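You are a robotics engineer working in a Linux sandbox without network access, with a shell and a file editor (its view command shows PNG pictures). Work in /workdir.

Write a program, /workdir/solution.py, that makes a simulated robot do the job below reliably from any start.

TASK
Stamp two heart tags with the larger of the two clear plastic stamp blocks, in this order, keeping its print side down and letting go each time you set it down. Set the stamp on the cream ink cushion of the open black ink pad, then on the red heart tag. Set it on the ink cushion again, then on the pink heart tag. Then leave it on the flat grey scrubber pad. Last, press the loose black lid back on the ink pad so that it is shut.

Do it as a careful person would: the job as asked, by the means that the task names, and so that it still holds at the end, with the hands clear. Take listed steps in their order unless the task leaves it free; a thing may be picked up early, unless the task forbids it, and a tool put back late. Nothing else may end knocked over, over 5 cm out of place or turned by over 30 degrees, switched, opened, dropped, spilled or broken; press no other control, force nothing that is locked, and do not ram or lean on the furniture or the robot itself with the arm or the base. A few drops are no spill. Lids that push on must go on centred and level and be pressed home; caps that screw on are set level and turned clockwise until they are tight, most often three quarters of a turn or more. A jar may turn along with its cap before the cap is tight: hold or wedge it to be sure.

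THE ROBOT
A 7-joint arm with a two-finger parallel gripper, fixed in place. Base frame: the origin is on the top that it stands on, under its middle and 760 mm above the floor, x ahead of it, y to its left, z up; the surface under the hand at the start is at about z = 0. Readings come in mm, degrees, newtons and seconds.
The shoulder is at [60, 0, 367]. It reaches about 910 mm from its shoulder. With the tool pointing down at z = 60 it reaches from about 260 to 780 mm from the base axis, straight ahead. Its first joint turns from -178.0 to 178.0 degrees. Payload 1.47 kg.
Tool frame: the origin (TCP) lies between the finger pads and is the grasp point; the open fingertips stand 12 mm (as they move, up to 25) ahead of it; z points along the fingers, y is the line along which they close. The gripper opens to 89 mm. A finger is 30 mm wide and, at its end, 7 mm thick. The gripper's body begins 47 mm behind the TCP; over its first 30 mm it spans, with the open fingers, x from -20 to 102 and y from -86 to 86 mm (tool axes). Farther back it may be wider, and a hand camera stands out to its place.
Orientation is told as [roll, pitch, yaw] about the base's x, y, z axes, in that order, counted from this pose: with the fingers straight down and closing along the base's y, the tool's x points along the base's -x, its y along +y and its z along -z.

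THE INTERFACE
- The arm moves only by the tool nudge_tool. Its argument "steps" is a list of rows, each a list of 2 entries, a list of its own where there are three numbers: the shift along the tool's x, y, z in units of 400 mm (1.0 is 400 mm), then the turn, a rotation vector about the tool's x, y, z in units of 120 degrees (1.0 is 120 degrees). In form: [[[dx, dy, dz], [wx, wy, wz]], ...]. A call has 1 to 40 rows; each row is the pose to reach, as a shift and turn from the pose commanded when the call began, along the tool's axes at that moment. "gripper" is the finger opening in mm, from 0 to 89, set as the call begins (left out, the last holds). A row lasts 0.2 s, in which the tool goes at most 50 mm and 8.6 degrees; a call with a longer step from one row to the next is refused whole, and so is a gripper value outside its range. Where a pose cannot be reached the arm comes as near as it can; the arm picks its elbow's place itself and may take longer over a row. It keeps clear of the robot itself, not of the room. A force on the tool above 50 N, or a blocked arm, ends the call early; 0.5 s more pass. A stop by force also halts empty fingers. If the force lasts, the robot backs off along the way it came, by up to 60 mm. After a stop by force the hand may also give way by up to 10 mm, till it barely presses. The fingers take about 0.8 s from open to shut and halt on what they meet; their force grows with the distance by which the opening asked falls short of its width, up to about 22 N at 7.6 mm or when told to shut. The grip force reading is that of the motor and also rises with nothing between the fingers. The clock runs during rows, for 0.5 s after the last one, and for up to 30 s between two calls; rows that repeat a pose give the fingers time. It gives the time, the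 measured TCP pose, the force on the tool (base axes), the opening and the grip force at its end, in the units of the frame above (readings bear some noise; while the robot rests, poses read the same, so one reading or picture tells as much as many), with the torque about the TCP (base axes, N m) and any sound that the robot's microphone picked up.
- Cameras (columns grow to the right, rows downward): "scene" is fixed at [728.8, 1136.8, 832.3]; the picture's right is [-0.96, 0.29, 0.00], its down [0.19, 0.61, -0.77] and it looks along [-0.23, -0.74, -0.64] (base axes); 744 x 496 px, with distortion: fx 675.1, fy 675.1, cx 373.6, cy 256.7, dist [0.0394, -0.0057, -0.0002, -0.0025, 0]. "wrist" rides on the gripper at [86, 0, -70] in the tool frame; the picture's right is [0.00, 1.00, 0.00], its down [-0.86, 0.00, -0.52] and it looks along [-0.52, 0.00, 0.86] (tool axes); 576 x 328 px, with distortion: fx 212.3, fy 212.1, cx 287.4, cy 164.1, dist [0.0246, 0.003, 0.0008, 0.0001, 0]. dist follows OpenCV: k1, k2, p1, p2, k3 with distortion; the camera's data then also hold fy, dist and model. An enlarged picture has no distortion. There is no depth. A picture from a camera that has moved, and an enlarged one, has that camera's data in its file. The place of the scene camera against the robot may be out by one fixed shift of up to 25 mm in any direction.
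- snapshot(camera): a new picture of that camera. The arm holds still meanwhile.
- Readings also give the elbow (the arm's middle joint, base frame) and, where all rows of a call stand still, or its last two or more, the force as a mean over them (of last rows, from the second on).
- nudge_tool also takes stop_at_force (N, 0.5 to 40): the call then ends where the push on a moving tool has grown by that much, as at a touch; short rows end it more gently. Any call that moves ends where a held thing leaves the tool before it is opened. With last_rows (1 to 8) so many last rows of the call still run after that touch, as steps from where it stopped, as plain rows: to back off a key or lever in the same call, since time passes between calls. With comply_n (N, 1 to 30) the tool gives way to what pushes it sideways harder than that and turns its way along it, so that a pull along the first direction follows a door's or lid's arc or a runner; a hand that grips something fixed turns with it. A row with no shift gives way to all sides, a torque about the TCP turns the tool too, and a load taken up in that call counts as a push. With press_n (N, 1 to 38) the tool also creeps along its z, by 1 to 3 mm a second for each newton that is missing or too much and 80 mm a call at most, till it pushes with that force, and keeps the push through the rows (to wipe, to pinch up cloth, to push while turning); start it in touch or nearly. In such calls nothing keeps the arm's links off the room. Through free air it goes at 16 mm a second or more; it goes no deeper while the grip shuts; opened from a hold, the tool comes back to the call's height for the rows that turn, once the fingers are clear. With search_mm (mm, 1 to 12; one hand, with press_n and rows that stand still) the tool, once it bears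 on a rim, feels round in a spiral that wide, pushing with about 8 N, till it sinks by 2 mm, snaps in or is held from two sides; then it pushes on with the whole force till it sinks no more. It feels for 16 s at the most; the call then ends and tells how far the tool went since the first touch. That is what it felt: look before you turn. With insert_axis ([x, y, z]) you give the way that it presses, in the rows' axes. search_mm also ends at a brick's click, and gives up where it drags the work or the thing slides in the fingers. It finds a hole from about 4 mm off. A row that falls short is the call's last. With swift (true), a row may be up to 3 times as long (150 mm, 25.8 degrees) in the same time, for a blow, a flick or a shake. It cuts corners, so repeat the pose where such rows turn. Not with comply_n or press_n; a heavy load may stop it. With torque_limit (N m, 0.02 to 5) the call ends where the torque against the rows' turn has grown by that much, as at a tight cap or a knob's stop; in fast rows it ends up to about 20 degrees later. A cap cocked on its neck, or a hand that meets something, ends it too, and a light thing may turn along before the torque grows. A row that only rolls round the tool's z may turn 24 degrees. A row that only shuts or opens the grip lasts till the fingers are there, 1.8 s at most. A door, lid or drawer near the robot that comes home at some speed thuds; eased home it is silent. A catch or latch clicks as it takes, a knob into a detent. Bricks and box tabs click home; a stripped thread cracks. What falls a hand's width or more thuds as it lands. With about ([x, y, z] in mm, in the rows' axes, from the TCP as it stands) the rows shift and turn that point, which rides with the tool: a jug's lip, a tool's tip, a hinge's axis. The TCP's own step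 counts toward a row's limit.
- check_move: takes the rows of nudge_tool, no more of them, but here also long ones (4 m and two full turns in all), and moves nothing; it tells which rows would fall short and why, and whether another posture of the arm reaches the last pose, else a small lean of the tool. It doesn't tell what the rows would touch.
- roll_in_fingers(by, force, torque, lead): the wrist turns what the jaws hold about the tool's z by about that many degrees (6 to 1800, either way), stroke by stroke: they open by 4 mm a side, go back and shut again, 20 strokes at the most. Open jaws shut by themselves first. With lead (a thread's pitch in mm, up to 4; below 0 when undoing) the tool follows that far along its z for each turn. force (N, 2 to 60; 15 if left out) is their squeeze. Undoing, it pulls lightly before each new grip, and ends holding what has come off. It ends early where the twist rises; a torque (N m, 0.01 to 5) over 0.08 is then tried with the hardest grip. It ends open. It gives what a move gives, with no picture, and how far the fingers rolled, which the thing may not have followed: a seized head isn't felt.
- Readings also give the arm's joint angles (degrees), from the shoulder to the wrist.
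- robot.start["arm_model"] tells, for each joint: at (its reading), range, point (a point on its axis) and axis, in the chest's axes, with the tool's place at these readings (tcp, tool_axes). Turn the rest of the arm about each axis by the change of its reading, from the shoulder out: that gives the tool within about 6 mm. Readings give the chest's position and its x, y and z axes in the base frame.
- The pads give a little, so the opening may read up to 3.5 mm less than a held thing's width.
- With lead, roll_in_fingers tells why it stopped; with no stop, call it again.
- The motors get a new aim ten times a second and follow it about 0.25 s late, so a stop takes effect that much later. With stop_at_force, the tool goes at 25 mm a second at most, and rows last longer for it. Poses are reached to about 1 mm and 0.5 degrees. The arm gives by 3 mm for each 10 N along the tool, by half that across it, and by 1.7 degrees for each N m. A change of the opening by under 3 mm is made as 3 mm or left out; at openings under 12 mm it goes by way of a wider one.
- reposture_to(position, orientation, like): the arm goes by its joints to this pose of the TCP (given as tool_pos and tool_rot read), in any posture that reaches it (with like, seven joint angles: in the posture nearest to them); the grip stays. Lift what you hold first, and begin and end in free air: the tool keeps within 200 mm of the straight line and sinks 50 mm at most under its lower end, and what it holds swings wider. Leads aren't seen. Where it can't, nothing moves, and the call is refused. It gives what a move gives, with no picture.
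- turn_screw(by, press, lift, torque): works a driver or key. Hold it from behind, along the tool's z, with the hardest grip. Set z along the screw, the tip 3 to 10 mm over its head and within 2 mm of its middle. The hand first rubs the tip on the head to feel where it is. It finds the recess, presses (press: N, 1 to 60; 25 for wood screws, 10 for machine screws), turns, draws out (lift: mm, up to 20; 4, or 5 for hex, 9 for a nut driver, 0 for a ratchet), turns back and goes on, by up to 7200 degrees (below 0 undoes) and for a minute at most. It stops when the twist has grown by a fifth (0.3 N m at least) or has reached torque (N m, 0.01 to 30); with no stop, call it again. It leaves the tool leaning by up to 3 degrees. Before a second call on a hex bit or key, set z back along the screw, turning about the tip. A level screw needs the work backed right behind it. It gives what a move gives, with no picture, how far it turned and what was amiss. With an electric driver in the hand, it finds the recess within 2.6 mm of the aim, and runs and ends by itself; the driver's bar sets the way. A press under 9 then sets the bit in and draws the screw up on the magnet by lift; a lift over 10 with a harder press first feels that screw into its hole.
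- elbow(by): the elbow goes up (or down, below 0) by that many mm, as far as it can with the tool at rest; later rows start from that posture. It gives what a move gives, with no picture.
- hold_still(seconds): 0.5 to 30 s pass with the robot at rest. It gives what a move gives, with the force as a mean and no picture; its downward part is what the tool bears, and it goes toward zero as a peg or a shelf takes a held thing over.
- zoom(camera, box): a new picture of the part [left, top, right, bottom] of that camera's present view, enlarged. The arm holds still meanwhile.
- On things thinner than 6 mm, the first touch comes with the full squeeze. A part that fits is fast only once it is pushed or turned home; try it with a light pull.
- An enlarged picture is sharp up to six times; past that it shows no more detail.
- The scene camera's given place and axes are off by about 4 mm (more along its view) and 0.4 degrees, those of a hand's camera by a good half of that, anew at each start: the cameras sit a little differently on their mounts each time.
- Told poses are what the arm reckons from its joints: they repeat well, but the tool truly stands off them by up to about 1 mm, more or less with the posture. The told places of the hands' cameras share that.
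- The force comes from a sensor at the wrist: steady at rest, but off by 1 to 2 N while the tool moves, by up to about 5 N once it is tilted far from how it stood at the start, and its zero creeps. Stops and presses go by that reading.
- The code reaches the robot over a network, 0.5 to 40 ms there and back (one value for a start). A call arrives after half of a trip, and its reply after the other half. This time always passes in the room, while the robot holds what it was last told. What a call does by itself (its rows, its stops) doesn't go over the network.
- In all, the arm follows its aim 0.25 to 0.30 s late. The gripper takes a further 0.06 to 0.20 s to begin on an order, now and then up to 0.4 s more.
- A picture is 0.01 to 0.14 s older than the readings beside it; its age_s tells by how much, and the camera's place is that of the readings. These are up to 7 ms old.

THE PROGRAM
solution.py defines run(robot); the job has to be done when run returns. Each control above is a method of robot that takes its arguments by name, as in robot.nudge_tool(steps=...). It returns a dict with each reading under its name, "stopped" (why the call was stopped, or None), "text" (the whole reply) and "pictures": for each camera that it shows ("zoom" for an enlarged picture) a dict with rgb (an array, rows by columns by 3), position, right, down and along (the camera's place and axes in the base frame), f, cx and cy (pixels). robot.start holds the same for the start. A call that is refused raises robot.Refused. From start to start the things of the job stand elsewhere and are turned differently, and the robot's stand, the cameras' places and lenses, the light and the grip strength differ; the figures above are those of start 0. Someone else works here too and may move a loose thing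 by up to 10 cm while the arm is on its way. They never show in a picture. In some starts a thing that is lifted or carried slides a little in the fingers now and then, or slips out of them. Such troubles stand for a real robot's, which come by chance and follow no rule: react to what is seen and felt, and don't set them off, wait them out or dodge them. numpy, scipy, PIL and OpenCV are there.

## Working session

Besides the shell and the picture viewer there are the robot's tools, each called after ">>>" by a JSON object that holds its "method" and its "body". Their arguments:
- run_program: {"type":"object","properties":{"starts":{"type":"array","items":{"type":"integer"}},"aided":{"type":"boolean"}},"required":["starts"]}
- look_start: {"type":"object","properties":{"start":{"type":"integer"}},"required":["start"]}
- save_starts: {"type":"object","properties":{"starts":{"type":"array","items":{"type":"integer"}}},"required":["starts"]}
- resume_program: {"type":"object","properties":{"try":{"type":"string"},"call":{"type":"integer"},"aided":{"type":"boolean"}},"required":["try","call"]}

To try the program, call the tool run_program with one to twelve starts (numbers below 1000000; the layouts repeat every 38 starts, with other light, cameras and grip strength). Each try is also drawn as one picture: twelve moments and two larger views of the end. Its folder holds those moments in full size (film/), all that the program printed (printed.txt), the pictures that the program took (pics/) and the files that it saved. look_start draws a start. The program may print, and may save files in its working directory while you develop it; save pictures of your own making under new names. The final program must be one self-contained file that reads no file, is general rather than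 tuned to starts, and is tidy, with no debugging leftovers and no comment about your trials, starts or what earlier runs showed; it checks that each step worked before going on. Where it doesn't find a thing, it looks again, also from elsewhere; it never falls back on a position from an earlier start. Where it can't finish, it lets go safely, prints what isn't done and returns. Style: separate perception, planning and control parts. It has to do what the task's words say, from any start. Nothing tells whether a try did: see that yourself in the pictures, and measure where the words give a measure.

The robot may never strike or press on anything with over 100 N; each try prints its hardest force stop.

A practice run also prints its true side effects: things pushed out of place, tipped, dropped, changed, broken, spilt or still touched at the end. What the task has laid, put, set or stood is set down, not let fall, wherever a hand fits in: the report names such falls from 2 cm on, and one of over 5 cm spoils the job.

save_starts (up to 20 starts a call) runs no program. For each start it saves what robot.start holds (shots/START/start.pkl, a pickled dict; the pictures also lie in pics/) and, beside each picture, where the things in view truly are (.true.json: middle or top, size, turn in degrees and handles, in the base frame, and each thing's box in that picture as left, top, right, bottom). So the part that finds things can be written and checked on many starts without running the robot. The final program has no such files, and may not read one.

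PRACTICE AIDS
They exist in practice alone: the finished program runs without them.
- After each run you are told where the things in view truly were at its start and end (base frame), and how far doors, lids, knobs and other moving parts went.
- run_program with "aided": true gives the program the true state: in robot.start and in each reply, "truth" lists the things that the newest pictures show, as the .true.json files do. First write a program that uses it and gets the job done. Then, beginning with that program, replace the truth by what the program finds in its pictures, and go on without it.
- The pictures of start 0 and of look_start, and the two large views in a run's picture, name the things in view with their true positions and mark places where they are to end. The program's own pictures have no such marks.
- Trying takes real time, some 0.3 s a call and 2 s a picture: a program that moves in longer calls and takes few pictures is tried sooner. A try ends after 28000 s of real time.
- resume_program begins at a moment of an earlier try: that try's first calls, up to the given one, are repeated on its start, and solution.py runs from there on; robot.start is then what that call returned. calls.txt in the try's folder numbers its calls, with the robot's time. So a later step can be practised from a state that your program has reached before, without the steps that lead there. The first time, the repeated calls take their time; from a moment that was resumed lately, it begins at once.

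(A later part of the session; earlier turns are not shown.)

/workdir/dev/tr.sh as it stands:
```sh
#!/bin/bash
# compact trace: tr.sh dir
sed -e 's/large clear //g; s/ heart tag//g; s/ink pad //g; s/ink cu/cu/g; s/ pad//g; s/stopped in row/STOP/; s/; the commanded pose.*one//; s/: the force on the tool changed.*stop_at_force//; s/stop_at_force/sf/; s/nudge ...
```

>>> {"method": "run_program", "body": {"starts": [2,4,6,7,9,10,13,14,15,16,17,1]}}

```text
start 2: the program ran to its end; ended at 175 s after 132 calls; force stops 0; side effects: none; picture: runs/009_start2/film.png
truly, at the start (base frame, mm): large clear stamp middle [581.0, 107.0, 10.0], turned -58.0 degrees; watermark ink pad middle [467.0, 508.0, 7.0], turned -117.0 degrees; heart tag middle [678.0, 38.0, 3.0], turned -114.0 degrees; heart tag middle [538.0, 253.0, 3.0], turned -135.0 degrees; stamp scrubber middle [339.0, 364.0, 7.0], turned 62.0 degrees; heat tool switch middle [496.0, 32.0, 32.0], turned to -0.0 degrees (shut 0.0, open -22.0); heat tool middle [504.0, -8.0, 32.0], turned -35.0 degrees; wire stand middle [557.0, -46.0, 13.0], turned to -0.0 degrees (shut 0.0, open 62.0); craft mat middle [636.0, 71.0, 2.0], turned -135.0 degrees; cross-lock tweezers middle [471.0, -104.0, 10.0], turned -51.0 degrees; right powder box latch middle [676.0, 150.0, 51.0], turned to -0.0 degrees (shut 0.0, open 100.0); tweezer arm middle [454.0, -96.0, 8.0], turned to -0.0 degrees (shut 0.0, open 4.0); heart tag middle [729.0, -93.0, 3.0], turned -126.0 degrees; powder box lid middle [706.0, 238.0, 55.0], turned -108.0 degrees; gift tag middle [608.0, -205.0, 3.0], turned -143.0 degrees; gift tag middle [559.0, -233.0, 3.0], turned -129.0 degrees
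truly, at the end (base frame, mm): large clear stamp middle [338.0, 365.0, 21.0], turned -16.0 degrees; watermark ink pad middle [467.0, 509.0, 7.0], turned -117.0 degrees; heart tag middle [678.0, 38.0, 3.0], turned -114.0 degrees; heart tag middle [538.0, 253.0, 3.0], turned -135.0 degrees; stamp scrubber middle [339.0, 364.0, 7.0], turned 62.0 degrees; ink pad lid middle [467.0, 509.0, 12.0], turned -117.0 degrees; anti-static powder brush middle [750.0, 562.0, 15.0], turned -135.0 degrees; left powder box latch middle [735.0, 326.0, 51.0], turned to -0.0 degrees (shut 0.0, open 100.0); powder box lid middle [706.0, 238.0, 55.0], turned -108.0 degrees; embossing powder box middle [706.0, 238.0, 29.0], turned -108.0 degrees; teaspoon middle [806.0, 382.0, 7.0], turned -43.0 degrees; right powder box latch middle [676.0, 150.0, 51.0], turned to -0.0 degrees (shut 0.0, open 100.0); powder tray middle [873.0, 428.0, 10.0], turned -49.0 degrees
truly, parts that move: heat tool switch turns from 0 (shut) to -22 (open) degrees: -0 at the start, -0 to -0 on the way, -0 at the end; wire stand turns from 0 (shut) to 62 (open) degrees: -0 at the start, -0 to -0 on the way, -0 at the end; right powder box latch turns from 0 (shut) to 100 (open) degrees: -0 at the start, -0 to -0 on the way, -0 at the end; tweezer arm turns from 0 (shut) to 4 (open) degrees: -0 at the start, -0 to -0 on the way, -0 at the end; left powder box latch turns from 0 (shut) to 100 (open) degrees: -0 at the start, -0 to -0 on the way, -0 at the end

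start 4: the program ran to its end; ended at 170 s after 127 calls; force stops 0; side effects: none; picture: runs/009_start4/film.png
truly, at the start (base frame, mm): large clear stamp middle [526.0, 156.0, 10.0], turned 167.0 degrees; watermark ink pad middle [503.0, 483.0, 7.0], turned -8.0 degrees; heart tag middle [678.0, 38.0, 3.0], turned -114.0 degrees; heart tag middle [538.0, 253.0, 3.0], turned -135.0 degrees; stamp scrubber middle [405.0, 332.0, 7.0], turned 87.0 degrees; heat tool switch middle [496.0, 32.0, 32.0], turned to -0.0 degrees (shut 0.0, open -22.0); heat tool middle [504.0, -8.0, 32.0], turned -35.0 degrees; wire stand middle [557.0, -46.0, 13.0], turned to -0.0 degrees (shut 0.0, open 62.0); craft mat middle [636.0, 71.0, 2.0], turned -135.0 degrees; cross-lock tweezers middle [471.0, -104.0, 10.0], turned -51.0 degrees; tweezer arm middle [454.0, -96.0, 8.0], turned to -0.0 degrees (shut 0.0, open 4.0); right powder box latch middle [676.0, 150.0, 51.0], turned to -0.0 degrees (shut 0.0, open 100.0); heart tag middle [729.0, -93.0, 3.0], turned -126.0 degrees; powder box lid middle [706.0, 238.0, 55.0], turned -108.0 degrees; gift tag middle [608.0, -205.0, 3.0], turned -143.0 degrees; gift tag middle [559.0, -233.0, 3.0], turned -129.0 degrees
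truly, at the end (base frame, mm): large clear stamp middle [406.0, 332.0, 21.0], turned -168.0 degrees; watermark ink pad middle [504.0, 483.0, 7.0], turned -8.0 degrees; heart tag middle [678.0, 38.0, 3.0], turned -114.0 degrees; heart tag middle [538.0, 253.0, 3.0], turned -135.0 degrees; stamp scrubber middle [405.0, 332.0, 7.0], turned 87.0 degrees; ink pad lid middle [504.0, 483.0, 12.0], turned 172.0 degrees; anti-static powder brush middle [750.0, 562.0, 15.0], turned -135.0 degrees; left powder box latch middle [735.0, 326.0, 51.0], turned to -0.0 degrees (shut 0.0, open 100.0); powder box lid middle [706.0, 238.0, 55.0], turned -108.0 degrees; embossing powder box middle [706.0, 238.0, 29.0], turned -108.0 degrees; teaspoon middle [806.0, 382.0, 7.0], turned -43.0 degrees; right powder box latch middle [676.0, 150.0, 51.0], turned to -0.0 degrees (shut 0.0, open 100.0); powder tray middle [873.0, 428.0, 10.0], turned -49.0 degrees
truly, parts that move: heat tool switch turns from 0 (shut) to -22 (open) degrees: -0 at the start, -0 to -0 on the way, -0 at the end; wire stand turns from 0 (shut) to 62 (open) degrees: -0 at the start, -0 to -0 on the way, -0 at the end; tweezer arm turns from 0 (shut) to 4 (open) degrees: -0 at the start, -0 to -0 on the way, -0 at the end; right powder box latch turns from 0 (shut) to 100 (open) degrees: -0 at the start, -0 to -0 on the way, -0 at the end; left powder box latch turns from 0 (shut) to 100 (open) degrees: -0 at the start, -0 to -0 on the way, -0 at the end

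start 6: the program ran to its end; ended at 233 s after 181 calls; force stops 0; side effects: none; picture: runs/009_start6/film.png
truly, at the start (base frame, mm): large clear stamp middle [525.0, 180.0, 10.0], turned 36.0 degrees; watermark ink pad middle [559.0, 445.0, 7.0], turned 94.0 degrees; heart tag middle [678.0, 38.0, 3.0], turned -114.0 degrees; heart tag middle [538.0, 254.0, 3.0], turned -135.0 degrees; stamp scrubber middle [238.0, 299.0, 7.0], turned 71.0 degrees; ink pad lid middle [290.0, 177.0, 6.0], turned -135.0 degrees; heat tool switch middle [496.0, 32.0, 32.0], turned to -0.0 degrees (shut 0.0, open -22.0); heat tool middle [504.0, -8.0, 32.0], turned -35.0 degrees; right powder box latch middle [676.0, 150.0, 51.0], turned to -0.0 degrees (shut 0.0, open 100.0); powder box lid middle [706.0, 238.0, 55.0], turned -108.0 degrees; embossing powder box middle [706.0, 238.0, 29.0], turned -108.0 degrees
truly, at the end (base frame, mm): large clear stamp middle [238.0, 300.0, 21.0], turned 67.0 degrees; watermark ink pad middle [560.0, 447.0, 7.0], turned 94.0 degrees; heart tag middle [678.0, 38.0, 3.0], turned -114.0 degrees; heart tag middle [537.0, 254.0, 3.0], turned -135.0 degrees; stamp scrubber middle [238.0, 299.0, 7.0], turned 71.0 degrees; ink pad lid middle [560.0, 447.0, 12.0], turned -86.0 degrees; left powder box latch middle [735.0, 326.0, 51.0], turned to -0.0 degrees (shut 0.0, open 100.0); anti-static powder brush middle [750.0, 562.0, 15.0], turned -135.0 degrees; brush cap middle [773.0, 513.0, 11.0], turned -136.0 degrees; powder box lid middle [706.0, 238.0, 55.0], turned -108.0 degrees; embossing powder box middle [706.0, 238.0, 29.0], turned -108.0 degrees; teaspoon middle [806.0, 382.0, 7.0], turned -43.0 degrees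; right powder box latch middle [676.0, 150.0, 51.0], turned to -0.0 degrees (shut 0.0, open 100.0); powder tray middle [873.0, 428.0, 10.0], turned -49.0 degrees; craft mat middle [636.0, 71.0, 2.0], turned -135.0 degrees; heat tool switch middle [496.0, 32.0, 32.0], turned to -0.0 degrees (shut 0.0, open -22.0)
truly, parts that move: heat tool switch turns from 0 (shut) to -22 (open) degrees: -0 at the start, -0 to -0 on the way, -0 at the end; right powder box latch turns from 0 (shut) to 100 (open) degrees: -0 at the start, -0 to -0 on the way, -0 at the end; wire stand turns from 0 (shut) to 62 (open) degrees: -0 at the start, -0 to -0 on the way, -0 at the end; tweezer arm turns from 0 (shut) to 4 (open) degrees: -0 at the start, -0 to -0 on the way, -0 at the end; left powder box latch turns from 0 (shut) to 100 (open) degrees: -0 at the start, -0 to -0 on the way, -0 at the end
  attempt 1: the move was stopped: stopped in row 27: the held thing left the tool; the commanded pose is now the measured one
  attempt 2: the move was stopped: stopped in row 8: the held thing left the tool; the commanded pose is now the measured one
  attempt 1: the move was stopped: stopped in row 8: the held thing left the tool; the commanded pose is now the measured one
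  attempt 2: the move was stopped: stopped in row 6: the held thing left the tool; the commanded pose is now the measured one

start 7: the program ran to its end; ended at 173 s after 130 calls; force stops 0; side effects: none; picture: runs/009_start7/film.png
truly, at the start (base frame, mm): large clear stamp middle [473.0, 115.0, 10.0], turned 154.0 degrees; watermark ink pad middle [433.0, 428.0, 7.0], turned 155.0 degrees; heart tag middle [643.0, 2.0, 3.0], turned -114.0 degrees; heart tag middle [502.0, 218.0, 3.0], turned -135.0 degrees; stamp scrubber middle [250.0, 347.0, 7.0], turned -162.0 degrees; heat tool switch middle [460.0, -3.0, 32.0], turned to -0.0 degrees (shut 0.0, open -22.0); heat tool middle [468.0, -43.0, 32.0], turned -35.0 degrees; right powder box latch middle [641.0, 115.0, 51.0], turned to -0.0 degrees (shut 0.0, open 100.0); wire stand middle [522.0, -81.0, 13.0], turned to -0.0 degrees (shut 0.0, open 62.0); craft mat middle [601.0, 35.0, 2.0], turned -135.0 degrees; cross-lock tweezers middle [436.0, -140.0, 10.0], turned -51.0 degrees; powder box lid middle [670.0, 203.0, 55.0], turned -108.0 degrees; tweezer arm middle [419.0, -132.0, 8.0], turned to -0.0 degrees (shut 0.0, open 4.0); heart tag middle [693.0, -128.0, 3.0], turned -126.0 degrees; embossing powder box middle [670.0, 203.0, 29.0], turned -108.0 degrees; gift tag middle [573.0, -240.0, 3.0], turned -143.0 degrees
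truly, at the end (base frame, mm): large clear stamp middle [250.0, 348.0, 21.0], turned -127.0 degrees; watermark ink pad middle [434.0, 428.0, 7.0], turned 156.0 degrees; stamp scrubber middle [250.0, 347.0, 7.0], turned -162.0 degrees; ink pad lid middle [434.0, 428.0, 12.0], turned 155.0 degrees; anti-static powder brush middle [715.0, 526.0, 15.0], turned -135.0 degrees; brush cap middle [737.0, 477.0, 11.0], turned -136.0 degrees; powder box lid middle [670.0, 203.0, 55.0], turned -108.0 degrees; embossing powder box middle [670.0, 203.0, 29.0], turned -108.0 degrees; teaspoon middle [771.0, 346.0, 7.0], turned -43.0 degrees; powder tray middle [838.0, 392.0, 10.0], turned -49.0 degrees; heat tool switch middle [460.0, -3.0, 32.0], turned to -0.0 degrees (shut 0.0, open -22.0); craft mat middle [601.0, 35.0, 2.0], turned -135.0 degrees
truly, parts that move: heat tool switch turns from 0 (shut) to -22 (open) degrees: -0 at the start, -0 to -0 on the way, -0 at the end; right powder box latch turns from 0 (shut) to 100 (open) degrees: -0 at the start, -0 to -0 on the way, -0 at the end; wire stand turns from 0 (shut) to 62 (open) degrees: -0 at the start, -0 to -0 on the way, -0 at the end; tweezer arm turns from 0 (shut) to 4 (open) degrees: -0 at the start, -0 to -0 on the way, -0 at the end; left powder box latch turns from 0 (shut) to 100 (open) degrees: -0 at the start, -0 to -0 on the way, -0 at the end

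start 9: the program ran to its end; ended at 216 s after 150 calls; force stops 0; side effects: none; picture: runs/009_start9/film.png
truly, at the start (base frame, mm): large clear stamp middle [490.0, 96.0, 10.0], turned -90.0 degrees; watermark ink pad middle [488.0, 492.0, 7.0], turned -28.0 degrees; heart tag middle [643.0, 2.0, 3.0], turned -114.0 degrees; heart tag middle [502.0, 218.0, 3.0], turned -135.0 degrees; stamp scrubber middle [397.0, 352.0, 7.0], turned 168.0 degrees; powder box lid middle [670.0, 203.0, 55.0], turned -108.0 degrees; right powder box latch middle [641.0, 115.0, 51.0], turned to -0.0 degrees (shut 0.0, open 100.0); left powder box latch middle [699.0, 291.0, 51.0], turned to -0.0 degrees (shut 0.0, open 100.0); embossing powder box middle [670.0, 203.0, 29.0], turned -108.0 degrees; heat tool switch middle [460.0, -3.0, 32.0], turned to -0.0 degrees (shut 0.0, open -22.0); ink pad lid middle [255.0, 141.0, 6.0], turned -135.0 degrees; craft mat middle [601.0, 35.0, 2.0], turned -135.0 degrees; heat tool middle [468.0, -43.0, 32.0], turned -35.0 degrees; teaspoon middle [771.0, 347.0, 7.0], turned -43.0 degrees; wire stand middle [522.0, -81.0, 13.0], turned to -0.0 degrees (shut 0.0, open 62.0); brush cap middle [737.0, 477.0, 11.0], turned -136.0 degrees
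truly, at the end (base frame, mm): large clear stamp middle [398.0, 353.0, 21.0], turned -54.0 degrees; watermark ink pad middle [488.0, 493.0, 7.0], turned -28.0 degrees; heart tag middle [643.0, 2.0, 3.0], turned -114.0 degrees; heart tag middle [502.0, 218.0, 3.0], turned -135.0 degrees; stamp scrubber middle [397.0, 352.0, 7.0], turned 168.0 degrees; ink pad lid middle [488.0, 493.0, 12.0], turned 153.0 degrees; anti-static powder brush middle [715.0, 527.0, 15.0], turned -135.0 degrees; left powder box latch middle [699.0, 291.0, 51.0], turned to -0.0 degrees (shut 0.0, open 100.0); powder box lid middle [670.0, 203.0, 55.0], turned -108.0 degrees; embossing powder box middle [670.0, 203.0, 29.0], turned -108.0 degrees; powder tray middle [838.0, 393.0, 10.0], turned -49.0 degrees; right powder box latch middle [641.0, 115.0, 51.0], turned to -0.0 degrees (shut 0.0, open 100.0)
truly, parts that move: right powder box latch turns from 0 (shut) to 100 (open) degrees: -0 at the start, -0 to -0 on the way, -0 at the end; left powder box latch turns from 0 (shut) to 100 (open) degrees: -0 at the start, -0 to -0 on the way, -0 at the end; heat tool switch turns from 0 (shut) to -22 (open) degrees: -0 at the start, -0 to -0 on the way, -0 at the end; wire stand turns from 0 (shut) to 62 (open) degrees: -0 at the start, -0 to -0 on the way, -0 at the end; tweezer arm turns from 0 (shut) to 4 (open) degrees: -0 at the start, -0 to -0 on the way, -0 at the end
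  attempt 1: the large clear stamp did not come to rest where it should

start 10: the program ran to its end; ended at 175 s after 132 calls; force stops 0; side effects: none; picture: runs/009_start10/film.png
truly, at the start (base frame, mm): large clear stamp middle [508.0, 165.0, 10.0], turned 120.0 degrees; watermark ink pad middle [563.0, 495.0, 7.0], turned 25.0 degrees; heart tag middle [678.0, 38.0, 3.0], turned -114.0 degrees; heart tag middle [538.0, 254.0, 3.0], turned -135.0 degrees; stamp scrubber middle [428.0, 306.0, 7.0], turned -140.0 degrees; ink pad lid middle [290.0, 177.0, 6.0], turned -135.0 degrees
truly, at the end (base frame, mm): large clear stamp middle [428.0, 308.0, 21.0], turned 138.0 degrees; watermark ink pad middle [563.0, 495.0, 7.0], turned 25.0 degrees; heart tag middle [678.0, 37.0, 3.0], turned -114.0 degrees; heart tag middle [538.0, 254.0, 3.0], turned -135.0 degrees; stamp scrubber middle [428.0, 306.0, 7.0], turned -140.0 degrees; ink pad lid middle [563.0, 495.0, 12.0], turned -155.0 degrees; anti-static powder brush middle [750.0, 562.0, 15.0], turned -135.0 degrees; brush cap middle [773.0, 513.0, 11.0], turned -136.0 degrees; left powder box latch middle [735.0, 326.0, 51.0], turned to -0.0 degrees (shut 0.0, open 100.0); powder box lid middle [706.0, 238.0, 55.0], turned -108.0 degrees; embossing powder box middle [706.0, 238.0, 29.0], turned -108.0 degrees; teaspoon middle [806.0, 382.0, 7.0], turned -43.0 degrees; powder tray middle [873.0, 428.0, 10.0], turned -49.0 degrees; right powder box latch middle [676.0, 150.0, 51.0], turned to -0.0 degrees (shut 0.0, open 100.0)
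truly, parts that move: heat tool switch turns from 0 (shut) to -22 (open) degrees: -0 at the start, -0 to -0 on the way, -0 at the end; wire stand turns from 0 (shut) to 62 (open) degrees: -0 at the start, -0 to -0 on the way, -0 at the end; right powder box latch turns from 0 (shut) to 100 (open) degrees: -0 at the start, -0 to -0 on the way, -0 at the end; tweezer arm turns from 0 (shut) to 4 (open) degrees: -0 at the start, -0 to -0 on the way, -0 at the end; left powder box latch turns from 0 (shut) to 100 (open) degrees: -0 at the start, -0 to -0 on the way, -0 at the end

start 13: the program ran to its end; ended at 173 s after 124 calls; force stops 0; side effects: none; picture: runs/009_start13/film.png
truly, at the start (base frame, mm): large clear stamp middle [501.0, 88.0, 10.0], turned -70.0 degrees; watermark ink pad middle [547.0, 491.0, 7.0], turned 84.0 degrees; heart tag middle [643.0, 2.0, 3.0], turned -114.0 degrees; heart tag middle [502.0, 218.0, 3.0], turned -135.0 degrees; stamp scrubber middle [363.0, 456.0, 7.0], turned 42.0 degrees; ink pad lid middle [255.0, 141.0, 6.0], turned -135.0 degrees
truly, at the end (base frame, mm): large clear stamp middle [364.0, 458.0, 21.0], turned -26.0 degrees; watermark ink pad middle [548.0, 491.0, 7.0], turned 84.0 degrees; heart tag middle [642.0, 2.0, 3.0], turned -114.0 degrees; heart tag middle [502.0, 218.0, 3.0], turned -135.0 degrees; stamp scrubber middle [363.0, 456.0, 7.0], turned 42.0 degrees; ink pad lid middle [548.0, 491.0, 12.0], turned -96.0 degrees; anti-static powder brush middle [715.0, 527.0, 15.0], turned -135.0 degrees; brush cap middle [737.0, 477.0, 11.0], turned -136.0 degrees; left powder box latch middle [699.0, 291.0, 51.0], turned to -0.0 degrees (shut 0.0, open 100.0);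 teaspoon middle [771.0, 347.0, 7.0], turned -43.0 degrees; powder box lid middle [670.0, 203.0, 55.0], turned -108.0 degrees; powder tray middle [838.0, 393.0, 10.0], turned -49.0 degrees; embossing powder box middle [670.0, 203.0, 29.0], turned -108.0 degrees; right powder box latch middle [641.0, 115.0, 51.0], turned to -0.0 degrees (shut 0.0, open 100.0)
truly, parts that move: heat tool switch turns from 0 (shut) to -22 (open) degrees: -0 at the start, -0 to -0 on the way, -0 at the end; right powder box latch turns from 0 (shut) to 100 (open) degrees: -0 at the start, -0 to -0 on the way, -0 at the end; wire stand turns from 0 (shut) to 62 (open) degrees: -0 at the start, -0 to -0 on the way, -0 at the end; tweezer arm turns from 0 (shut) to 4 (open) degrees: -0 at the start, -0 to -0 on the way, -0 at the end; left powder box latch turns from 0 (shut) to 100 (open) degrees: -0 at the start, -0 to -0 on the way, -0 at the end

start 14: the program ran to its end; ended at 184 s after 141 calls; force stops 0; side effects: none; picture: runs/009_start14/film.png
truly, at the start (base frame, mm): large clear stamp middle [569.0, 144.0, 10.0], turned 142.0 degrees; watermark ink pad middle [526.0, 478.0, 7.0], turned 110.0 degrees; heart tag middle [678.0, 38.0, 3.0], turned -114.0 degrees; heart tag middle [538.0, 253.0, 3.0], turned -135.0 degrees; stamp scrubber middle [330.0, 354.0, 7.0], turned 105.0 degrees; heat tool middle [504.0, -8.0, 32.0], turned -35.0 degrees; heat tool switch middle [496.0, 32.0, 32.0], turned to -0.0 degrees (shut 0.0, open -22.0); wire stand middle [557.0, -46.0, 13.0], turned to -0.0 degrees (shut 0.0, open 62.0); cross-lock tweezers middle [471.0, -104.0, 10.0], turned -51.0 degrees; craft mat middle [636.0, 71.0, 2.0], turned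 -135.0 degrees; tweezer arm middle [454.0, -96.0, 8.0], turned to -0.0 degrees (shut 0.0, open 4.0); right powder box latch middle [676.0, 150.0, 51.0], turned to -0.0 degrees (shut 0.0, open 100.0); heart tag middle [729.0, -93.0, 3.0], turned -126.0 degrees; gift tag middle [608.0, -205.0, 3.0], turned -143.0 degrees; gift tag middle [559.0, -233.0, 3.0], turned -129.0 degrees; powder box lid middle [706.0, 238.0, 55.0], turned -108.0 degrees
truly, at the end (base frame, mm): large clear stamp middle [330.0, 354.0, 21.0], turned 134.0 degrees; watermark ink pad middle [526.0, 478.0, 7.0], turned 110.0 degrees; heart tag middle [678.0, 37.0, 3.0], turned -114.0 degrees; heart tag middle [538.0, 253.0, 3.0], turned -135.0 degrees; stamp scrubber middle [330.0, 354.0, 7.0], turned 105.0 degrees; ink pad lid middle [526.0, 478.0, 12.0], turned -70.0 degrees; anti-static powder brush middle [750.0, 562.0, 15.0], turned -135.0 degrees; left powder box latch middle [735.0, 326.0, 51.0], turned to -0.0 degrees (shut 0.0, open 100.0); brush cap middle [773.0, 512.0, 11.0], turned -136.0 degrees; powder box lid middle [706.0, 238.0, 55.0], turned -108.0 degrees; embossing powder box middle [706.0, 238.0, 29.0], turned -108.0 degrees; teaspoon middle [806.0, 382.0, 7.0], turned -43.0 degrees; right powder box latch middle [676.0, 150.0, 51.0], turned to -0.0 degrees (shut 0.0, open 100.0); powder tray middle [873.0, 428.0, 10.0], turned -49.0 degrees; craft mat middle [636.0, 71.0, 2.0], turned -135.0 degrees
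truly, parts that move: heat tool switch turns from 0 (shut) to -22 (open) degrees: -0 at the start, -0 to -0 on the way, -0 at the end; wire stand turns from 0 (shut) to 62 (open) degrees: -0 at the start, -0 to -0 on the way, -0 at the end; tweezer arm turns from 0 (shut) to 4 (open) degrees: -0 at the start, -0 to -0 on the way, -0 at the end; right powder box latch turns from 0 (shut) to 100 (open) degrees: -0 at the start, -0 to -0 on the way, -0 at the end; left powder box latch turns from 0 (shut) to 100 (open) degrees: -0 at the start, -0 to -0 on the way, -0 at the end
  attempt 1: the fingers missed the large clear stamp

start 15: the program ran to its end; ended at 164 s after 121 calls; force stops 0; side effects: none; picture: runs/009_start15/film.png
truly, at the start (base frame, mm): large clear stamp middle [609.0, 71.0, 10.0], turned 85.0 degrees; watermark ink pad middle [520.0, 388.0, 7.0], turned -99.0 degrees; heart tag middle [678.0, 38.0, 3.0], turned -114.0 degrees; heart tag middle [538.0, 253.0, 3.0], turned -135.0 degrees; stamp scrubber middle [308.0, 363.0, 7.0], turned 91.0 degrees; heat tool switch middle [496.0, 32.0, 32.0], turned to -0.0 degrees (shut 0.0, open -22.0); heat tool middle [504.0, -8.0, 32.0], turned -35.0 degrees; wire stand middle [557.0, -46.0, 13.0], turned to -0.0 degrees (shut 0.0, open 62.0); craft mat middle [636.0, 71.0, 2.0], turned -135.0 degrees; right powder box latch middle [676.0, 150.0, 51.0], turned to -0.0 degrees (shut 0.0, open 100.0); cross-lock tweezers middle [471.0, -104.0, 10.0], turned -51.0 degrees; tweezer arm middle [454.0, -96.0, 8.0], turned to -0.0 degrees (shut 0.0, open 4.0); powder box lid middle [706.0, 238.0, 55.0], turned -108.0 degrees; heart tag middle [729.0, -93.0, 3.0], turned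 -126.0 degrees; gift tag middle [608.0, -205.0, 3.0], turned -143.0 degrees; embossing powder box middle [706.0, 238.0, 29.0], turned -108.0 degrees
truly, at the end (base frame, mm): large clear stamp middle [308.0, 363.0, 21.0], turned 133.0 degrees; watermark ink pad middle [519.0, 390.0, 7.0], turned -99.0 degrees; heart tag middle [678.0, 37.0, 3.0], turned -114.0 degrees; heart tag middle [538.0, 253.0, 3.0], turned -135.0 degrees; stamp scrubber middle [308.0, 363.0, 7.0], turned 91.0 degrees; ink pad lid middle [519.0, 390.0, 12.0], turned -99.0 degrees; left powder box latch middle [735.0, 326.0, 51.0], turned to -0.0 degrees (shut 0.0, open 100.0); powder box lid middle [706.0, 238.0, 55.0], turned -108.0 degrees; embossing powder box middle [706.0, 238.0, 29.0], turned -108.0 degrees; right powder box latch middle [676.0, 150.0, 51.0], turned to -0.0 degrees (shut 0.0, open 100.0); brush cap middle [773.0, 512.0, 11.0], turned -136.0 degrees; anti-static powder brush middle [750.0, 562.0, 15.0], turned -135.0 degrees; teaspoon middle [806.0, 382.0, 7.0], turned -43.0 degrees; craft mat middle [636.0, 71.0, 2.0], turned -135.0 degrees; heat tool switch middle [496.0, 32.0, 32.0], turned to -0.0 degrees (shut 0.0, open -22.0); powder tray middle [873.0, 428.0, 10.0], turned -49.0 degrees
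truly, parts that move: heat tool switch turns from 0 (shut) to -22 (open) degrees: -0 at the start, -0 to -0 on the way, -0 at the end; wire stand turns from 0 (shut) to 62 (open) degrees: -0 at the start, -0 to -0 on the way, -0 at the end; right powder box latch turns from 0 (shut) to 100 (open) degrees: -0 at the start, -0 to -0 on the way, -0 at the end; tweezer arm turns from 0 (shut) to 4 (open) degrees: -0 at the start, -0 to -0 on the way, -0 at the end; left powder box latch turns from 0 (shut) to 100 (open) degrees: -0 at the start, -0 to -0 on the way, -0 at the end

start 16: the program ran to its end; ended at 167 s after 125 calls; force stops 0; side effects: none; picture: runs/009_start16/film.png
truly, at the start (base frame, mm): large clear stamp middle [518.0, 95.0, 10.0], turned 23.0 degrees; watermark ink pad middle [407.0, 350.0, 7.0], turned -110.0 degrees; heart tag middle [643.0, 2.0, 3.0], turned -114.0 degrees; heart tag middle [502.0, 218.0, 3.0], turned -135.0 degrees; stamp scrubber middle [185.0, 243.0, 7.0], turned -160.0 degrees; gift tag middle [523.0, -269.0, 3.0], turned -129.0 degrees; cross-lock tweezers middle [436.0, -140.0, 10.0], turned -51.0 degrees; gift tag middle [573.0, -240.0, 3.0], turned -143.0 degrees; tweezer arm middle [419.0, -132.0, 8.0], turned to -0.0 degrees (shut 0.0, open 4.0); wire stand middle [522.0, -81.0, 13.0], turned to -0.0 degrees (shut 0.0, open 62.0); heat tool middle [468.0, -43.0, 32.0], turned -35.0 degrees; heat tool switch middle [460.0, -3.0, 32.0], turned to -0.0 degrees (shut 0.0, open -22.0); heat tool cord middle [328.0, -263.0, 8.0]; joy stamp middle [658.0, -304.0, 12.0], turned -130.0 degrees; washi tape roll middle [605.0, -371.0, 8.0], turned -88.0 degrees; heart tag middle [693.0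, -128.0, 3.0], turned -126.0 degrees
truly, at the end (base frame, mm): large clear stamp middle [185.0, 244.0, 21.0], turned 72.0 degrees; watermark ink pad middle [406.0, 351.0, 7.0], turned -110.0 degrees; heart tag middle [643.0, 2.0, 3.0], turned -114.0 degrees; heart tag middle [502.0, 218.0, 3.0], turned -135.0 degrees; stamp scrubber middle [185.0, 243.0, 7.0], turned -160.0 degrees; ink pad lid middle [406.0, 351.0, 12.0], turned -110.0 degrees; powder box lid middle [670.0, 203.0, 55.0], turned -108.0 degrees; embossing powder box middle [670.0, 203.0, 29.0], turned -108.0 degrees; right powder box latch middle [641.0, 115.0, 51.0], turned to -0.0 degrees (shut 0.0, open 100.0); heat tool switch middle [460.0, -3.0, 32.0], turned to -0.0 degrees (shut 0.0, open -22.0); brush cap middle [737.0, 477.0, 11.0], turned -136.0 degrees; anti-static powder brush middle [715.0, 526.0, 15.0], turned -135.0 degrees; craft mat middle [601.0, 35.0, 2.0], turned -135.0 degrees; teaspoon middle [771.0, 346.0, 7.0], turned -43.0 degrees; heat tool middle [468.0, -43.0, 32.0], turned -35.0 degrees
truly, parts that move: tweezer arm turns from 0 (shut) to 4 (open) degrees: -0 at the start, -0 to -0 on the way, -0 at the end; wire stand turns from 0 (shut) to 62 (open) degrees: -0 at the start, -0 to -0 on the way, -0 at the end; heat tool switch turns from 0 (shut) to -22 (open) degrees: -0 at the start, -0 to -0 on the way, -0 at the end; right powder box latch turns from 0 (shut) to 100 (open) degrees: -0 at the start, -0 to -0 on the way, -0 at the end; left powder box latch turns from 0 (shut) to 100 (open) degrees: -0 at the start, -0 to -0 on the way, -0 at the end

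start 17: the program ran to its end; ended at 176 s after 139 calls; force stops 0; side effects: none; picture: runs/009_start17/film.png
truly, at the start (base frame, mm): large clear stamp middle [481.0, 197.0, 10.0], turned -123.0 degrees; watermark ink pad middle [647.0, 472.0, 7.0], turned -125.0 degrees; heart tag middle [678.0, 38.0, 3.0], turned -114.0 degrees; heart tag middle [538.0, 253.0, 3.0], turned -135.0 degrees; stamp scrubber middle [466.0, 496.0, 7.0], turned 46.0 degrees; heat tool switch middle [496.0, 32.0, 32.0], turned to -0.0 degrees (shut 0.0, open -22.0); heat tool middle [504.0, -8.0, 32.0], turned -35.0 degrees; right powder box latch middle [676.0, 150.0, 51.0], turned to -0.0 degrees (shut 0.0, open 100.0); craft mat middle [636.0, 71.0, 2.0], turned -135.0 degrees; wire stand middle [557.0, -46.0, 13.0], turned to -0.0 degrees (shut 0.0, open 62.0); powder box lid middle [706.0, 238.0, 55.0], turned -108.0 degrees; cross-lock tweezers middle [471.0, -104.0, 10.0], turned -51.0 degrees; tweezer arm middle [454.0, -96.0, 8.0], turned to -0.0 degrees (shut 0.0, open 4.0); embossing powder box middle [706.0, 238.0, 29.0], turned -108.0 degrees; ink pad lid middle [290.0, 177.0, 6.0], turned -135.0 degrees; left powder box latch middle [735.0, 326.0, 51.0], turned to -0.0 degrees (shut 0.0, open 100.0)
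truly, at the end (base frame, mm): large clear stamp middle [467.0, 496.0, 21.0], turned -110.0 degrees; watermark ink pad middle [648.0, 473.0, 7.0], turned -125.0 degrees; heart tag middle [678.0, 37.0, 3.0], turned -114.0 degrees; heart tag middle [538.0, 253.0, 3.0], turned -135.0 degrees; stamp scrubber middle [466.0, 496.0, 7.0], turned 46.0 degrees; ink pad lid middle [648.0, 473.0, 12.0], turned -125.0 degrees; brush cap middle [773.0, 512.0, 11.0], turned -136.0 degrees; anti-static powder brush middle [750.0, 562.0, 15.0], turned -135.0 degrees; left powder box latch middle [735.0, 326.0, 51.0], turned to -0.0 degrees (shut 0.0, open 100.0); teaspoon middle [806.0, 382.0, 7.0], turned -43.0 degrees; powder box lid middle [706.0, 238.0, 55.0], turned -108.0 degrees; powder tray middle [873.0, 428.0, 10.0], turned -49.0 degrees; embossing powder box middle [706.0, 238.0, 29.0], turned -108.0 degrees; right powder box latch middle [676.0, 150.0, 51.0], turned to -0.0 degrees (shut 0.0, open 100.0); craft mat middle [636.0, 71.0, 2.0], turned -135.0 degrees
truly, parts that move: heat tool switch turns from 0 (shut) to -22 (open) degrees: -0 at the start, -0 to -0 on the way, -0 at the end; right powder box latch turns from 0 (shut) to 100 (open) degrees: -0 at the start, -0 to -0 on the way, -0 at the end; wire stand turns from 0 (shut) to 62 (open) degrees: -0 at the start, -0 to -0 on the way, -0 at the end; tweezer arm turns from 0 (shut) to 4 (open) degrees: -0 at the start, -0 to -0 on the way, -0 at the end; left powder box latch turns from 0 (shut) to 100 (open) degrees: -0 at the start, -0 to -0 on the way, -0 at the end

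start 1: the program ran to its end; ended at 179 s after 260 calls; force stops 0; side effects: none; picture: runs/009_start1/film.png
truly, at the start (base frame, mm): large clear stamp middle [403.0, 112.0, 10.0], turned -131.0 degrees; watermark ink pad middle [445.0, 442.0, 7.0], turned 56.0 degrees; heart tag middle [607.0, -33.0, 3.0], turned -114.0 degrees; heart tag middle [467.0, 183.0, 3.0], turned -135.0 degrees; stamp scrubber middle [323.0, 326.0, 7.0], turned -60.0 degrees; ink pad lid middle [219.0, 106.0, 6.0], turned -135.0 degrees
truly, at the end (base frame, mm): large clear stamp middle [403.0, 112.0, 10.0], turned -131.0 degrees; watermark ink pad middle [445.0, 442.0, 7.0], turned 56.0 degrees; heart tag middle [607.0, -33.0, 3.0], turned -114.0 degrees; heart tag middle [467.0, 183.0, 3.0], turned -135.0 degrees; stamp scrubber middle [323.0, 326.0, 7.0], turned -60.0 degrees; ink pad lid middle [219.0, 106.0, 6.0], turned -135.0 degrees; heat tool switch middle [425.0, -39.0, 32.0], turned to -0.0 degrees (shut 0.0, open -22.0); heat tool middle [433.0, -79.0, 32.0], turned -35.0 degrees; cross-lock tweezers middle [401.0, -175.0, 10.0], turned -51.0 degrees; tweezer arm middle [383.0, -167.0, 8.0], turned to -0.0 degrees (shut 0.0, open 4.0); wire stand middle [487.0, -117.0, 13.0], turned to -0.0 degrees (shut 0.0, open 62.0); craft mat middle [566.0, 0.0, 2.0], turned -135.0 degrees; right powder box latch middle [606.0, 79.0, 51.0], turned to -0.0 degrees (shut 0.0, open 100.0); heat tool cord middle [293.0, -298.0, 8.0]; powder box lid middle [635.0, 167.0, 55.0], turned -108.0 degrees
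truly, parts that move: right powder box latch turns from 0 (shut) to 100 (open) degrees: -0 at the start, -0 to -0 on the way, -0 at the end; heat tool switch turns from 0 (shut) to -22 (open) degrees: -0 at the start, -0 to -0 on the way, -0 at the end; wire stand turns from 0 (shut) to 62 (open) degrees: -0 at the start, -0 to -0 on the way, -0 at the end; left powder box latch turns from 0 (shut) to 100 (open) degrees: -0 at the start, -0 to -0 on the way, -0 at the end; tweezer arm turns from 0 (shut) to 4 (open) degrees: -0 at the start, -0 to -0 on the way, -0 at the end
  attempt 1: the arm fell short of a pose
  attempt 2: the arm fell short of a pose
  attempt 3: the arm fell short of a pose
  attempt 4: the arm fell short of a pose
  attempt 5: the arm fell short of a pose
  attempt 6: the arm fell short of a pose
stopped (no attempt worked); not done: find the things; set the stamp on the ink cushion; set the stamp on the red heart tag; set the stamp on the ink cushion; set the stamp on the pink heart tag; set the stamp on the scrubber pad; shut the ink pad
```

```bash
cd /workdir; dev/tr.sh 009_start1 420 | grep -v measure | head -14; echo; dev/tr.sh 009_start9 170 | grep -B12 -A16 'attempt'; echo; dev/tr.sh 009_start14 170 | grep -B10 -A14 'attempt'
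```

```text
1 repos t3.1 rows0 -> [530.1 40.0 320.2] [-0.4 24.9 -175.1] F[0.3 -0.8 0.3] g88.7/0 J[5 -13 0 142 0 26 0] 
3 t4.4 rows3 -> [529.7 41.8 319.9] [0.1 25.1 -175.0] F[0.3 -0.4 0.4] g88.7/0 J[5 -13 0 142 0 26 0] 
28 t13.8 rows10 -> [595.9 250.6 319.6] [0.1 24.8 -154.9] F[0.4 -0.5 0.5] g88.7/0 J[15 8 9 117 -3 29 2] 
32 t17.4 rows11 -> [389.5 391.6 319.4] [0.4 25.2 -129.9] F[0.5 -0.4 0.3] g88.7/0 J[27 -6 22 134 4 26 -3] 
36 t20.6 rows9 -> [294.6 235.0 319.9] [-0.2 24.7 -135.1] F[0.3 -0.6 0.3] g88.7/0 J[33 -47 12 164 16 38 -11] 
39 t25.7 rows16 -> [195.2 120.9 141.8] [0.0 1.1 157.1] F[0.0 0.1 0.1] g88.7/0 J[83 -72 -71 180 -72 72 107] SHORT time_s: 25.7
tool_pos: [195.2 120.9 141.8]
tool_rot: [0.0 1.1 157.1]
wrist_force: [0.0 0.1 0.1]
torque: [-0.02 -0.01 0.0]
grip_width: 88.7
grasp_force: 0.0
joint angles: [83.7 -72.1 -71.5 180.9 -72.9 72.1 107.9]
elbow: [79.0 -278.0 473.0]

66 t79.5 rows3 -> [642.2 3.4 96.7] [0.0 0.0 -169.3] F[-0.5 -0.1 0.3] g78.1/0 J[1 39 -1 100 1 39 -11] 
 measure stamp [641.9 3.4] 20.00 3.30 -> stamp[641.3 3.4 f3.3 y31.1 s0.69]
68 t81.0 rows4 -> [640.8 3.4 61.4] [0.0 0.0 -171.3] F[-0.4 -0.3 0.3] g78.1/0 J[1 44 -1 100 2 35 -9] 
69 t82.2 rows3 -> [642.2 3.3 46.9] [0.0 0.0 -171.3] F[-0.4 -0.1 0.1] g78.1/0 J[1 46 -1 99 2 34 -9] 
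70 t84.0 rows4 {'sf': 6.0} -> [641.6 3.7 26.4] [0.0 0.0 -171.3] F[-0.6 -0.3 0.3] g78.1/0 J[1 49 -1 98 2 32 -9] 
71 t86.0 rows5 {'gripper': 50.0} -> [641.6 3.8 26.6] [0.0 0.0 -171.3] F[-0.5 0.1 0.8] g60.5/25 J[1 49 -1 98 2 32 -9] 
72 t94.1 rows37 -> [461.3 451.2 54.7] [-0.1 0.1 -122.4] F[-0.4 0.1 -0.5] g60.5/26 J[39 49 9 92 -11 38 -2] 
 held stamp[461.2 451.0 f31.4 y35.1 s0.00] -> (stamp[461.2 451.0 f22.4 y35.1 s0.38],0.00)
 measure cushion [488.2 493.2] 20.00 0.02 -> cushion[488.3 493.6 f0.4 y152.7 s0.84]
75 t96.1 rows5 -> [488.5 493.8 53.9] [-0.2 0.0 -123.0] F[-0.3 -0.4 -0.1] g59.9/25 J[42 58 9 75 -11 47 -2] 
76 t99.3 rows13 {'sf': 3.0} -> [489.3 493.9 37.4] [-0.1 0.0 -123.0] F[-0.2 0.0 0.4] g59.9/25 J[42 60 9 74 -11 46 -2] 
77 t100.5 rows3 {'sf': 3.0} -> [489.4 494.2 37.3] [0.4 0.0 -123.0] F[-0.5 0.5 1.9] g59.9/26 J[42 60 9 74 -11 46 -1] 
## attempt 1: the stamp did not come to rest where it should
78 t108.5 rows37 -> [642.8 3.2 59.8] [-0.2 -0.1 -171.2] F[-0.3 -0.1 -0.3] g59.9/25 J[0 44 0 99 1 36 -9] 
79 t112.0 rows13 {'sf': 3.0} -> [642.7 3.2 30.8] [0.2 0.1 -171.2] F[-0.3 0.0 1.0] g59.9/25 J[1 48 0 98 0 33 -8] STOP 12: the force on the tool changed by as much as was a
80 t113.7 rows5 {'gripper': 78.0} -> [642.7 3.2 30.7] [0.2 0.1 -171.2] F[-0.5 0.0 0.5] g78.1/0 J[1 48 0 98 0 33 -8] 
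81 t115.3 rows5 -> [642.3 3.1 101.1] [-0.2 0.1 -171.2] F[0.2 0.1 0.2] g78.1/0 J[0 39 0 100 1 39 -9] 
 plan_grasp stamp[642.4 3.2 f3.3 y-13.7 s0.00] cushion[488.3 493.6 f0.4 y152.7 s0.84] -> [642.4 3.2 26.6 8.8 0.0]
82 t116.6 rows3 -> [642.9 3.8 95.9] [-0.2 0.1 -171.2] F[-0.1 0.2 0.1] g78.1/0 J[0 40 0 100 1 39 -9] 
 measure stamp [642.4 3.2] 20.00 3.30 -> stamp[643.0 3.2 f3.3 y32.2 s0.70]
84 t118.1 rows4 -> [642.7 2.6 62.1] [0.1 -0.3 -170.2] F[-0.1 -0.2 0.4] g78.1/0 J[0 44 0 99 0 36 -9] 
85 t119.3 rows3 -> [643.1 3.6 45.9] [0.2 0.3 -170.2] F[-0.2 0.1 0.2] g78.1/0 J[1 46 0 99 0 34 -9] 
86 t121.0 rows3 {'sf': 6.0} -> [642.8 2.9 27.6] [0.2 0.3 -170.2] F[-0.1 0.1 0.1] g78.1/0 J[0 48 0 98 0 32 -9] 
87 t123.0 rows5 {'gripper': 50.0} -> [642.6 3.3 27.9] [0.0 0.1 -170.2] F[0.0 0.3 1.4] g59.9/25 J[0 48 0 98 0 32 -9] 
88 t131.1 rows37 -> [462.8 450.7 54.8] [0.0 0.1 -121.5] F[-0.2 0.3 -0.2] g59.9/26 J[39 49 10 92 -12 39 -2] 
 held stamp[463.0 451.0 f30.2 y36.0 s0.00] -> (stamp[463.0 451.0 f30.2 y36.0 s0.40],0.00)
 measure cushion [488.3 493.6] 20.00 0.43 -> cushion[488.3 493.3 f0.4 y152.7 s0.84]
91 t132.9 rows4 -> [488.6 492.7 54.2] [0.0 0.2 -121.5] F[-0.2 -0.3 -0.3] g59.9/25 J[41 58 10 76 -12 46 -2] 
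92 t134.6 rows13 {'sf': 3.0} -> [488.8 493.0 44.4] [0.0 0.1 -121.5] F[0.1 0.0 0.9] g59.9/25 J[41 59 10 75 -12 46 -2] STOP 5: the force on the tool changed by as much as w

 camera_shift (arr,arr,arr) (lid[289.9 175.7 f-3.3 y45.3 s0.79],lid[291.1 176.8 f-3.4 y45.3 s0.83],lid[291.0 177.8 f-3.6 y45.2 s0.83]) 0.00 -> ([-0.6 -1.2 -3.4],0.23)
## done: find the things
28 t27.6 rows5 {'gripper': 78.0} -> [294.0 152.0 135.3] [0.2 0.1 -82.7] F[0.0 0.2 -0.2] g78.0/0 J[22 -11 12 167 6 23 -68] 
 plan_grasp stamp[570.5 143.4 f3.0 y6.4 s0.77] cushion[525.7 480.6 f0.0 y110.1 s0.92] -> [570.5 143.4 26.3 28.9 0.0]
29 t31.9 rows18 -> [571.1 143.1 96.2] [0.2 -0.2 -151.1] F[0.1 -0.1 0.0] g78.0/0 J[15 32 0 114 -1 33 -12] 
 measure stamp [570.5 143.4] 20.00 3.00 -> stamp[568.1 144.0 f3.0 y6.4 s0.74]
31 t33.3 rows4 -> [567.7 144.3 61.3] [-0.1 0.2 -151.1] F[0.2 0.0 0.1] g78.0/0 J[14 36 0 114 0 28 -12] 
32 t34.4 rows3 -> [568.2 143.7 46.5] [0.2 -0.2 -151.1] F[-0.1 -0.1 0.0] g78.0/0 J[15 39 0 113 -1 27 -12] 
33 t36.1 rows4 {'sf': 6.0} -> [567.9 144.3 25.9] [0.2 -0.2 -151.1] F[0.2 -0.2 0.1] g78.0/0 J[15 42 0 112 -1 25 -11] 
34 t38.1 rows5 {'gripper': 50.0} -> [567.9 144.3 25.9] [0.2 -0.2 -151.1] F[0.1 -0.2 0.1] g49.9/0 J[15 42 0 112 -1 25 -12] 
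## attempt 1: the fingers missed the stamp
35 t40.0 rows5 {'gripper': 89.0} -> [567.9 144.3 25.9] [0.2 -0.2 -151.1] F[0.2 -0.1 0.0] g88.9/0 J[15 42 0 112 -1 25 -11] 
36 t41.5 rows5 -> [568.1 143.5 134.8] [-0.5 -0.1 -151.1] F[0.1 0.1 -0.1] g88.9/0 J[13 27 1 114 0 38 -12] 
37 t43.5 rows5 {'gripper': 78.0} -> [568.5 143.7 135.1] [-0.5 -0.1 -151.1] F[0.1 -0.2 -0.1] g78.0/0 J[13 27 1 114 0 38 -12] 
 plan_grasp stamp[568.1 144.0 f3.0 y6.4 s0.74] cushion[525.7 480.6 f0.0 y110.1 s0.92] -> [568.1 144.0 26.3 28.9 0.0]
38 t44.7 rows3 -> [567.9 143.7 95.4] [0.2 -0.2 -151.1] F[0.1 -0.1 -0.4] g78.0/0 J[14 32 1 114 -1 33 -11] 
 measure stamp [638.1 144.0] 50.00 3.00 -> stamp[651.9 114.0 f3.0 y8.6 s0.78]
 measure stamp [638.1 144.0] 50.00 14.00 -> stamp[651.3 115.8 f14.0 y6.4 s0.55]
 plan_grasp stamp[651.9 114.0 f3.0 y8.6 s0.78] cushion[525.7 480.6 f0.0 y110.1 s0.92] -> [651.9 114.0 26.3 76.1 0.0]
45 t49.1 rows13 -> [652.2 113.7 97.0] [0.1 0.0 -103.9] F[0.2 0.0 -0.1] g78.0/0 J[3 43 9 94 -9 42 -59] 
 measure stamp [651.9 114.0] 20.00 3.00 -> stamp[650.1 114.0 f3.0 y7.5 s0.67]
47 t50.5 rows4 -> [650.2 114.4 61.6] [0.1 0.0 -104.9] F[0.0 -0.1 0.0] g78.0/0 J[3 47 8 94 -10 38 -57] 
48 t51.6 rows3 -> [649.9 114.2 46.3] [0.1 0.0 -104.9] F[0.1 -0.1 0.0] g78.0/0 J[3 49 8 93 -10 37 -57] 
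49 t53.4 rows3 {'sf': 6.0} -> [649.9 113.6 26.4] [-0.3 0.1 -105.0] F[-0.1 0.0 0.0] g78.0/0 J[3 52 8 92 -10 36 -57] 
50 t55.3 rows5 {'gripper': 50.0} -> [649.9 113.6 26.5] [-0.3 0.1 -104.9] F[0.1 0.0 0.6] g60.3/26 J[3 52 8 92 -10 36 -57] 
```

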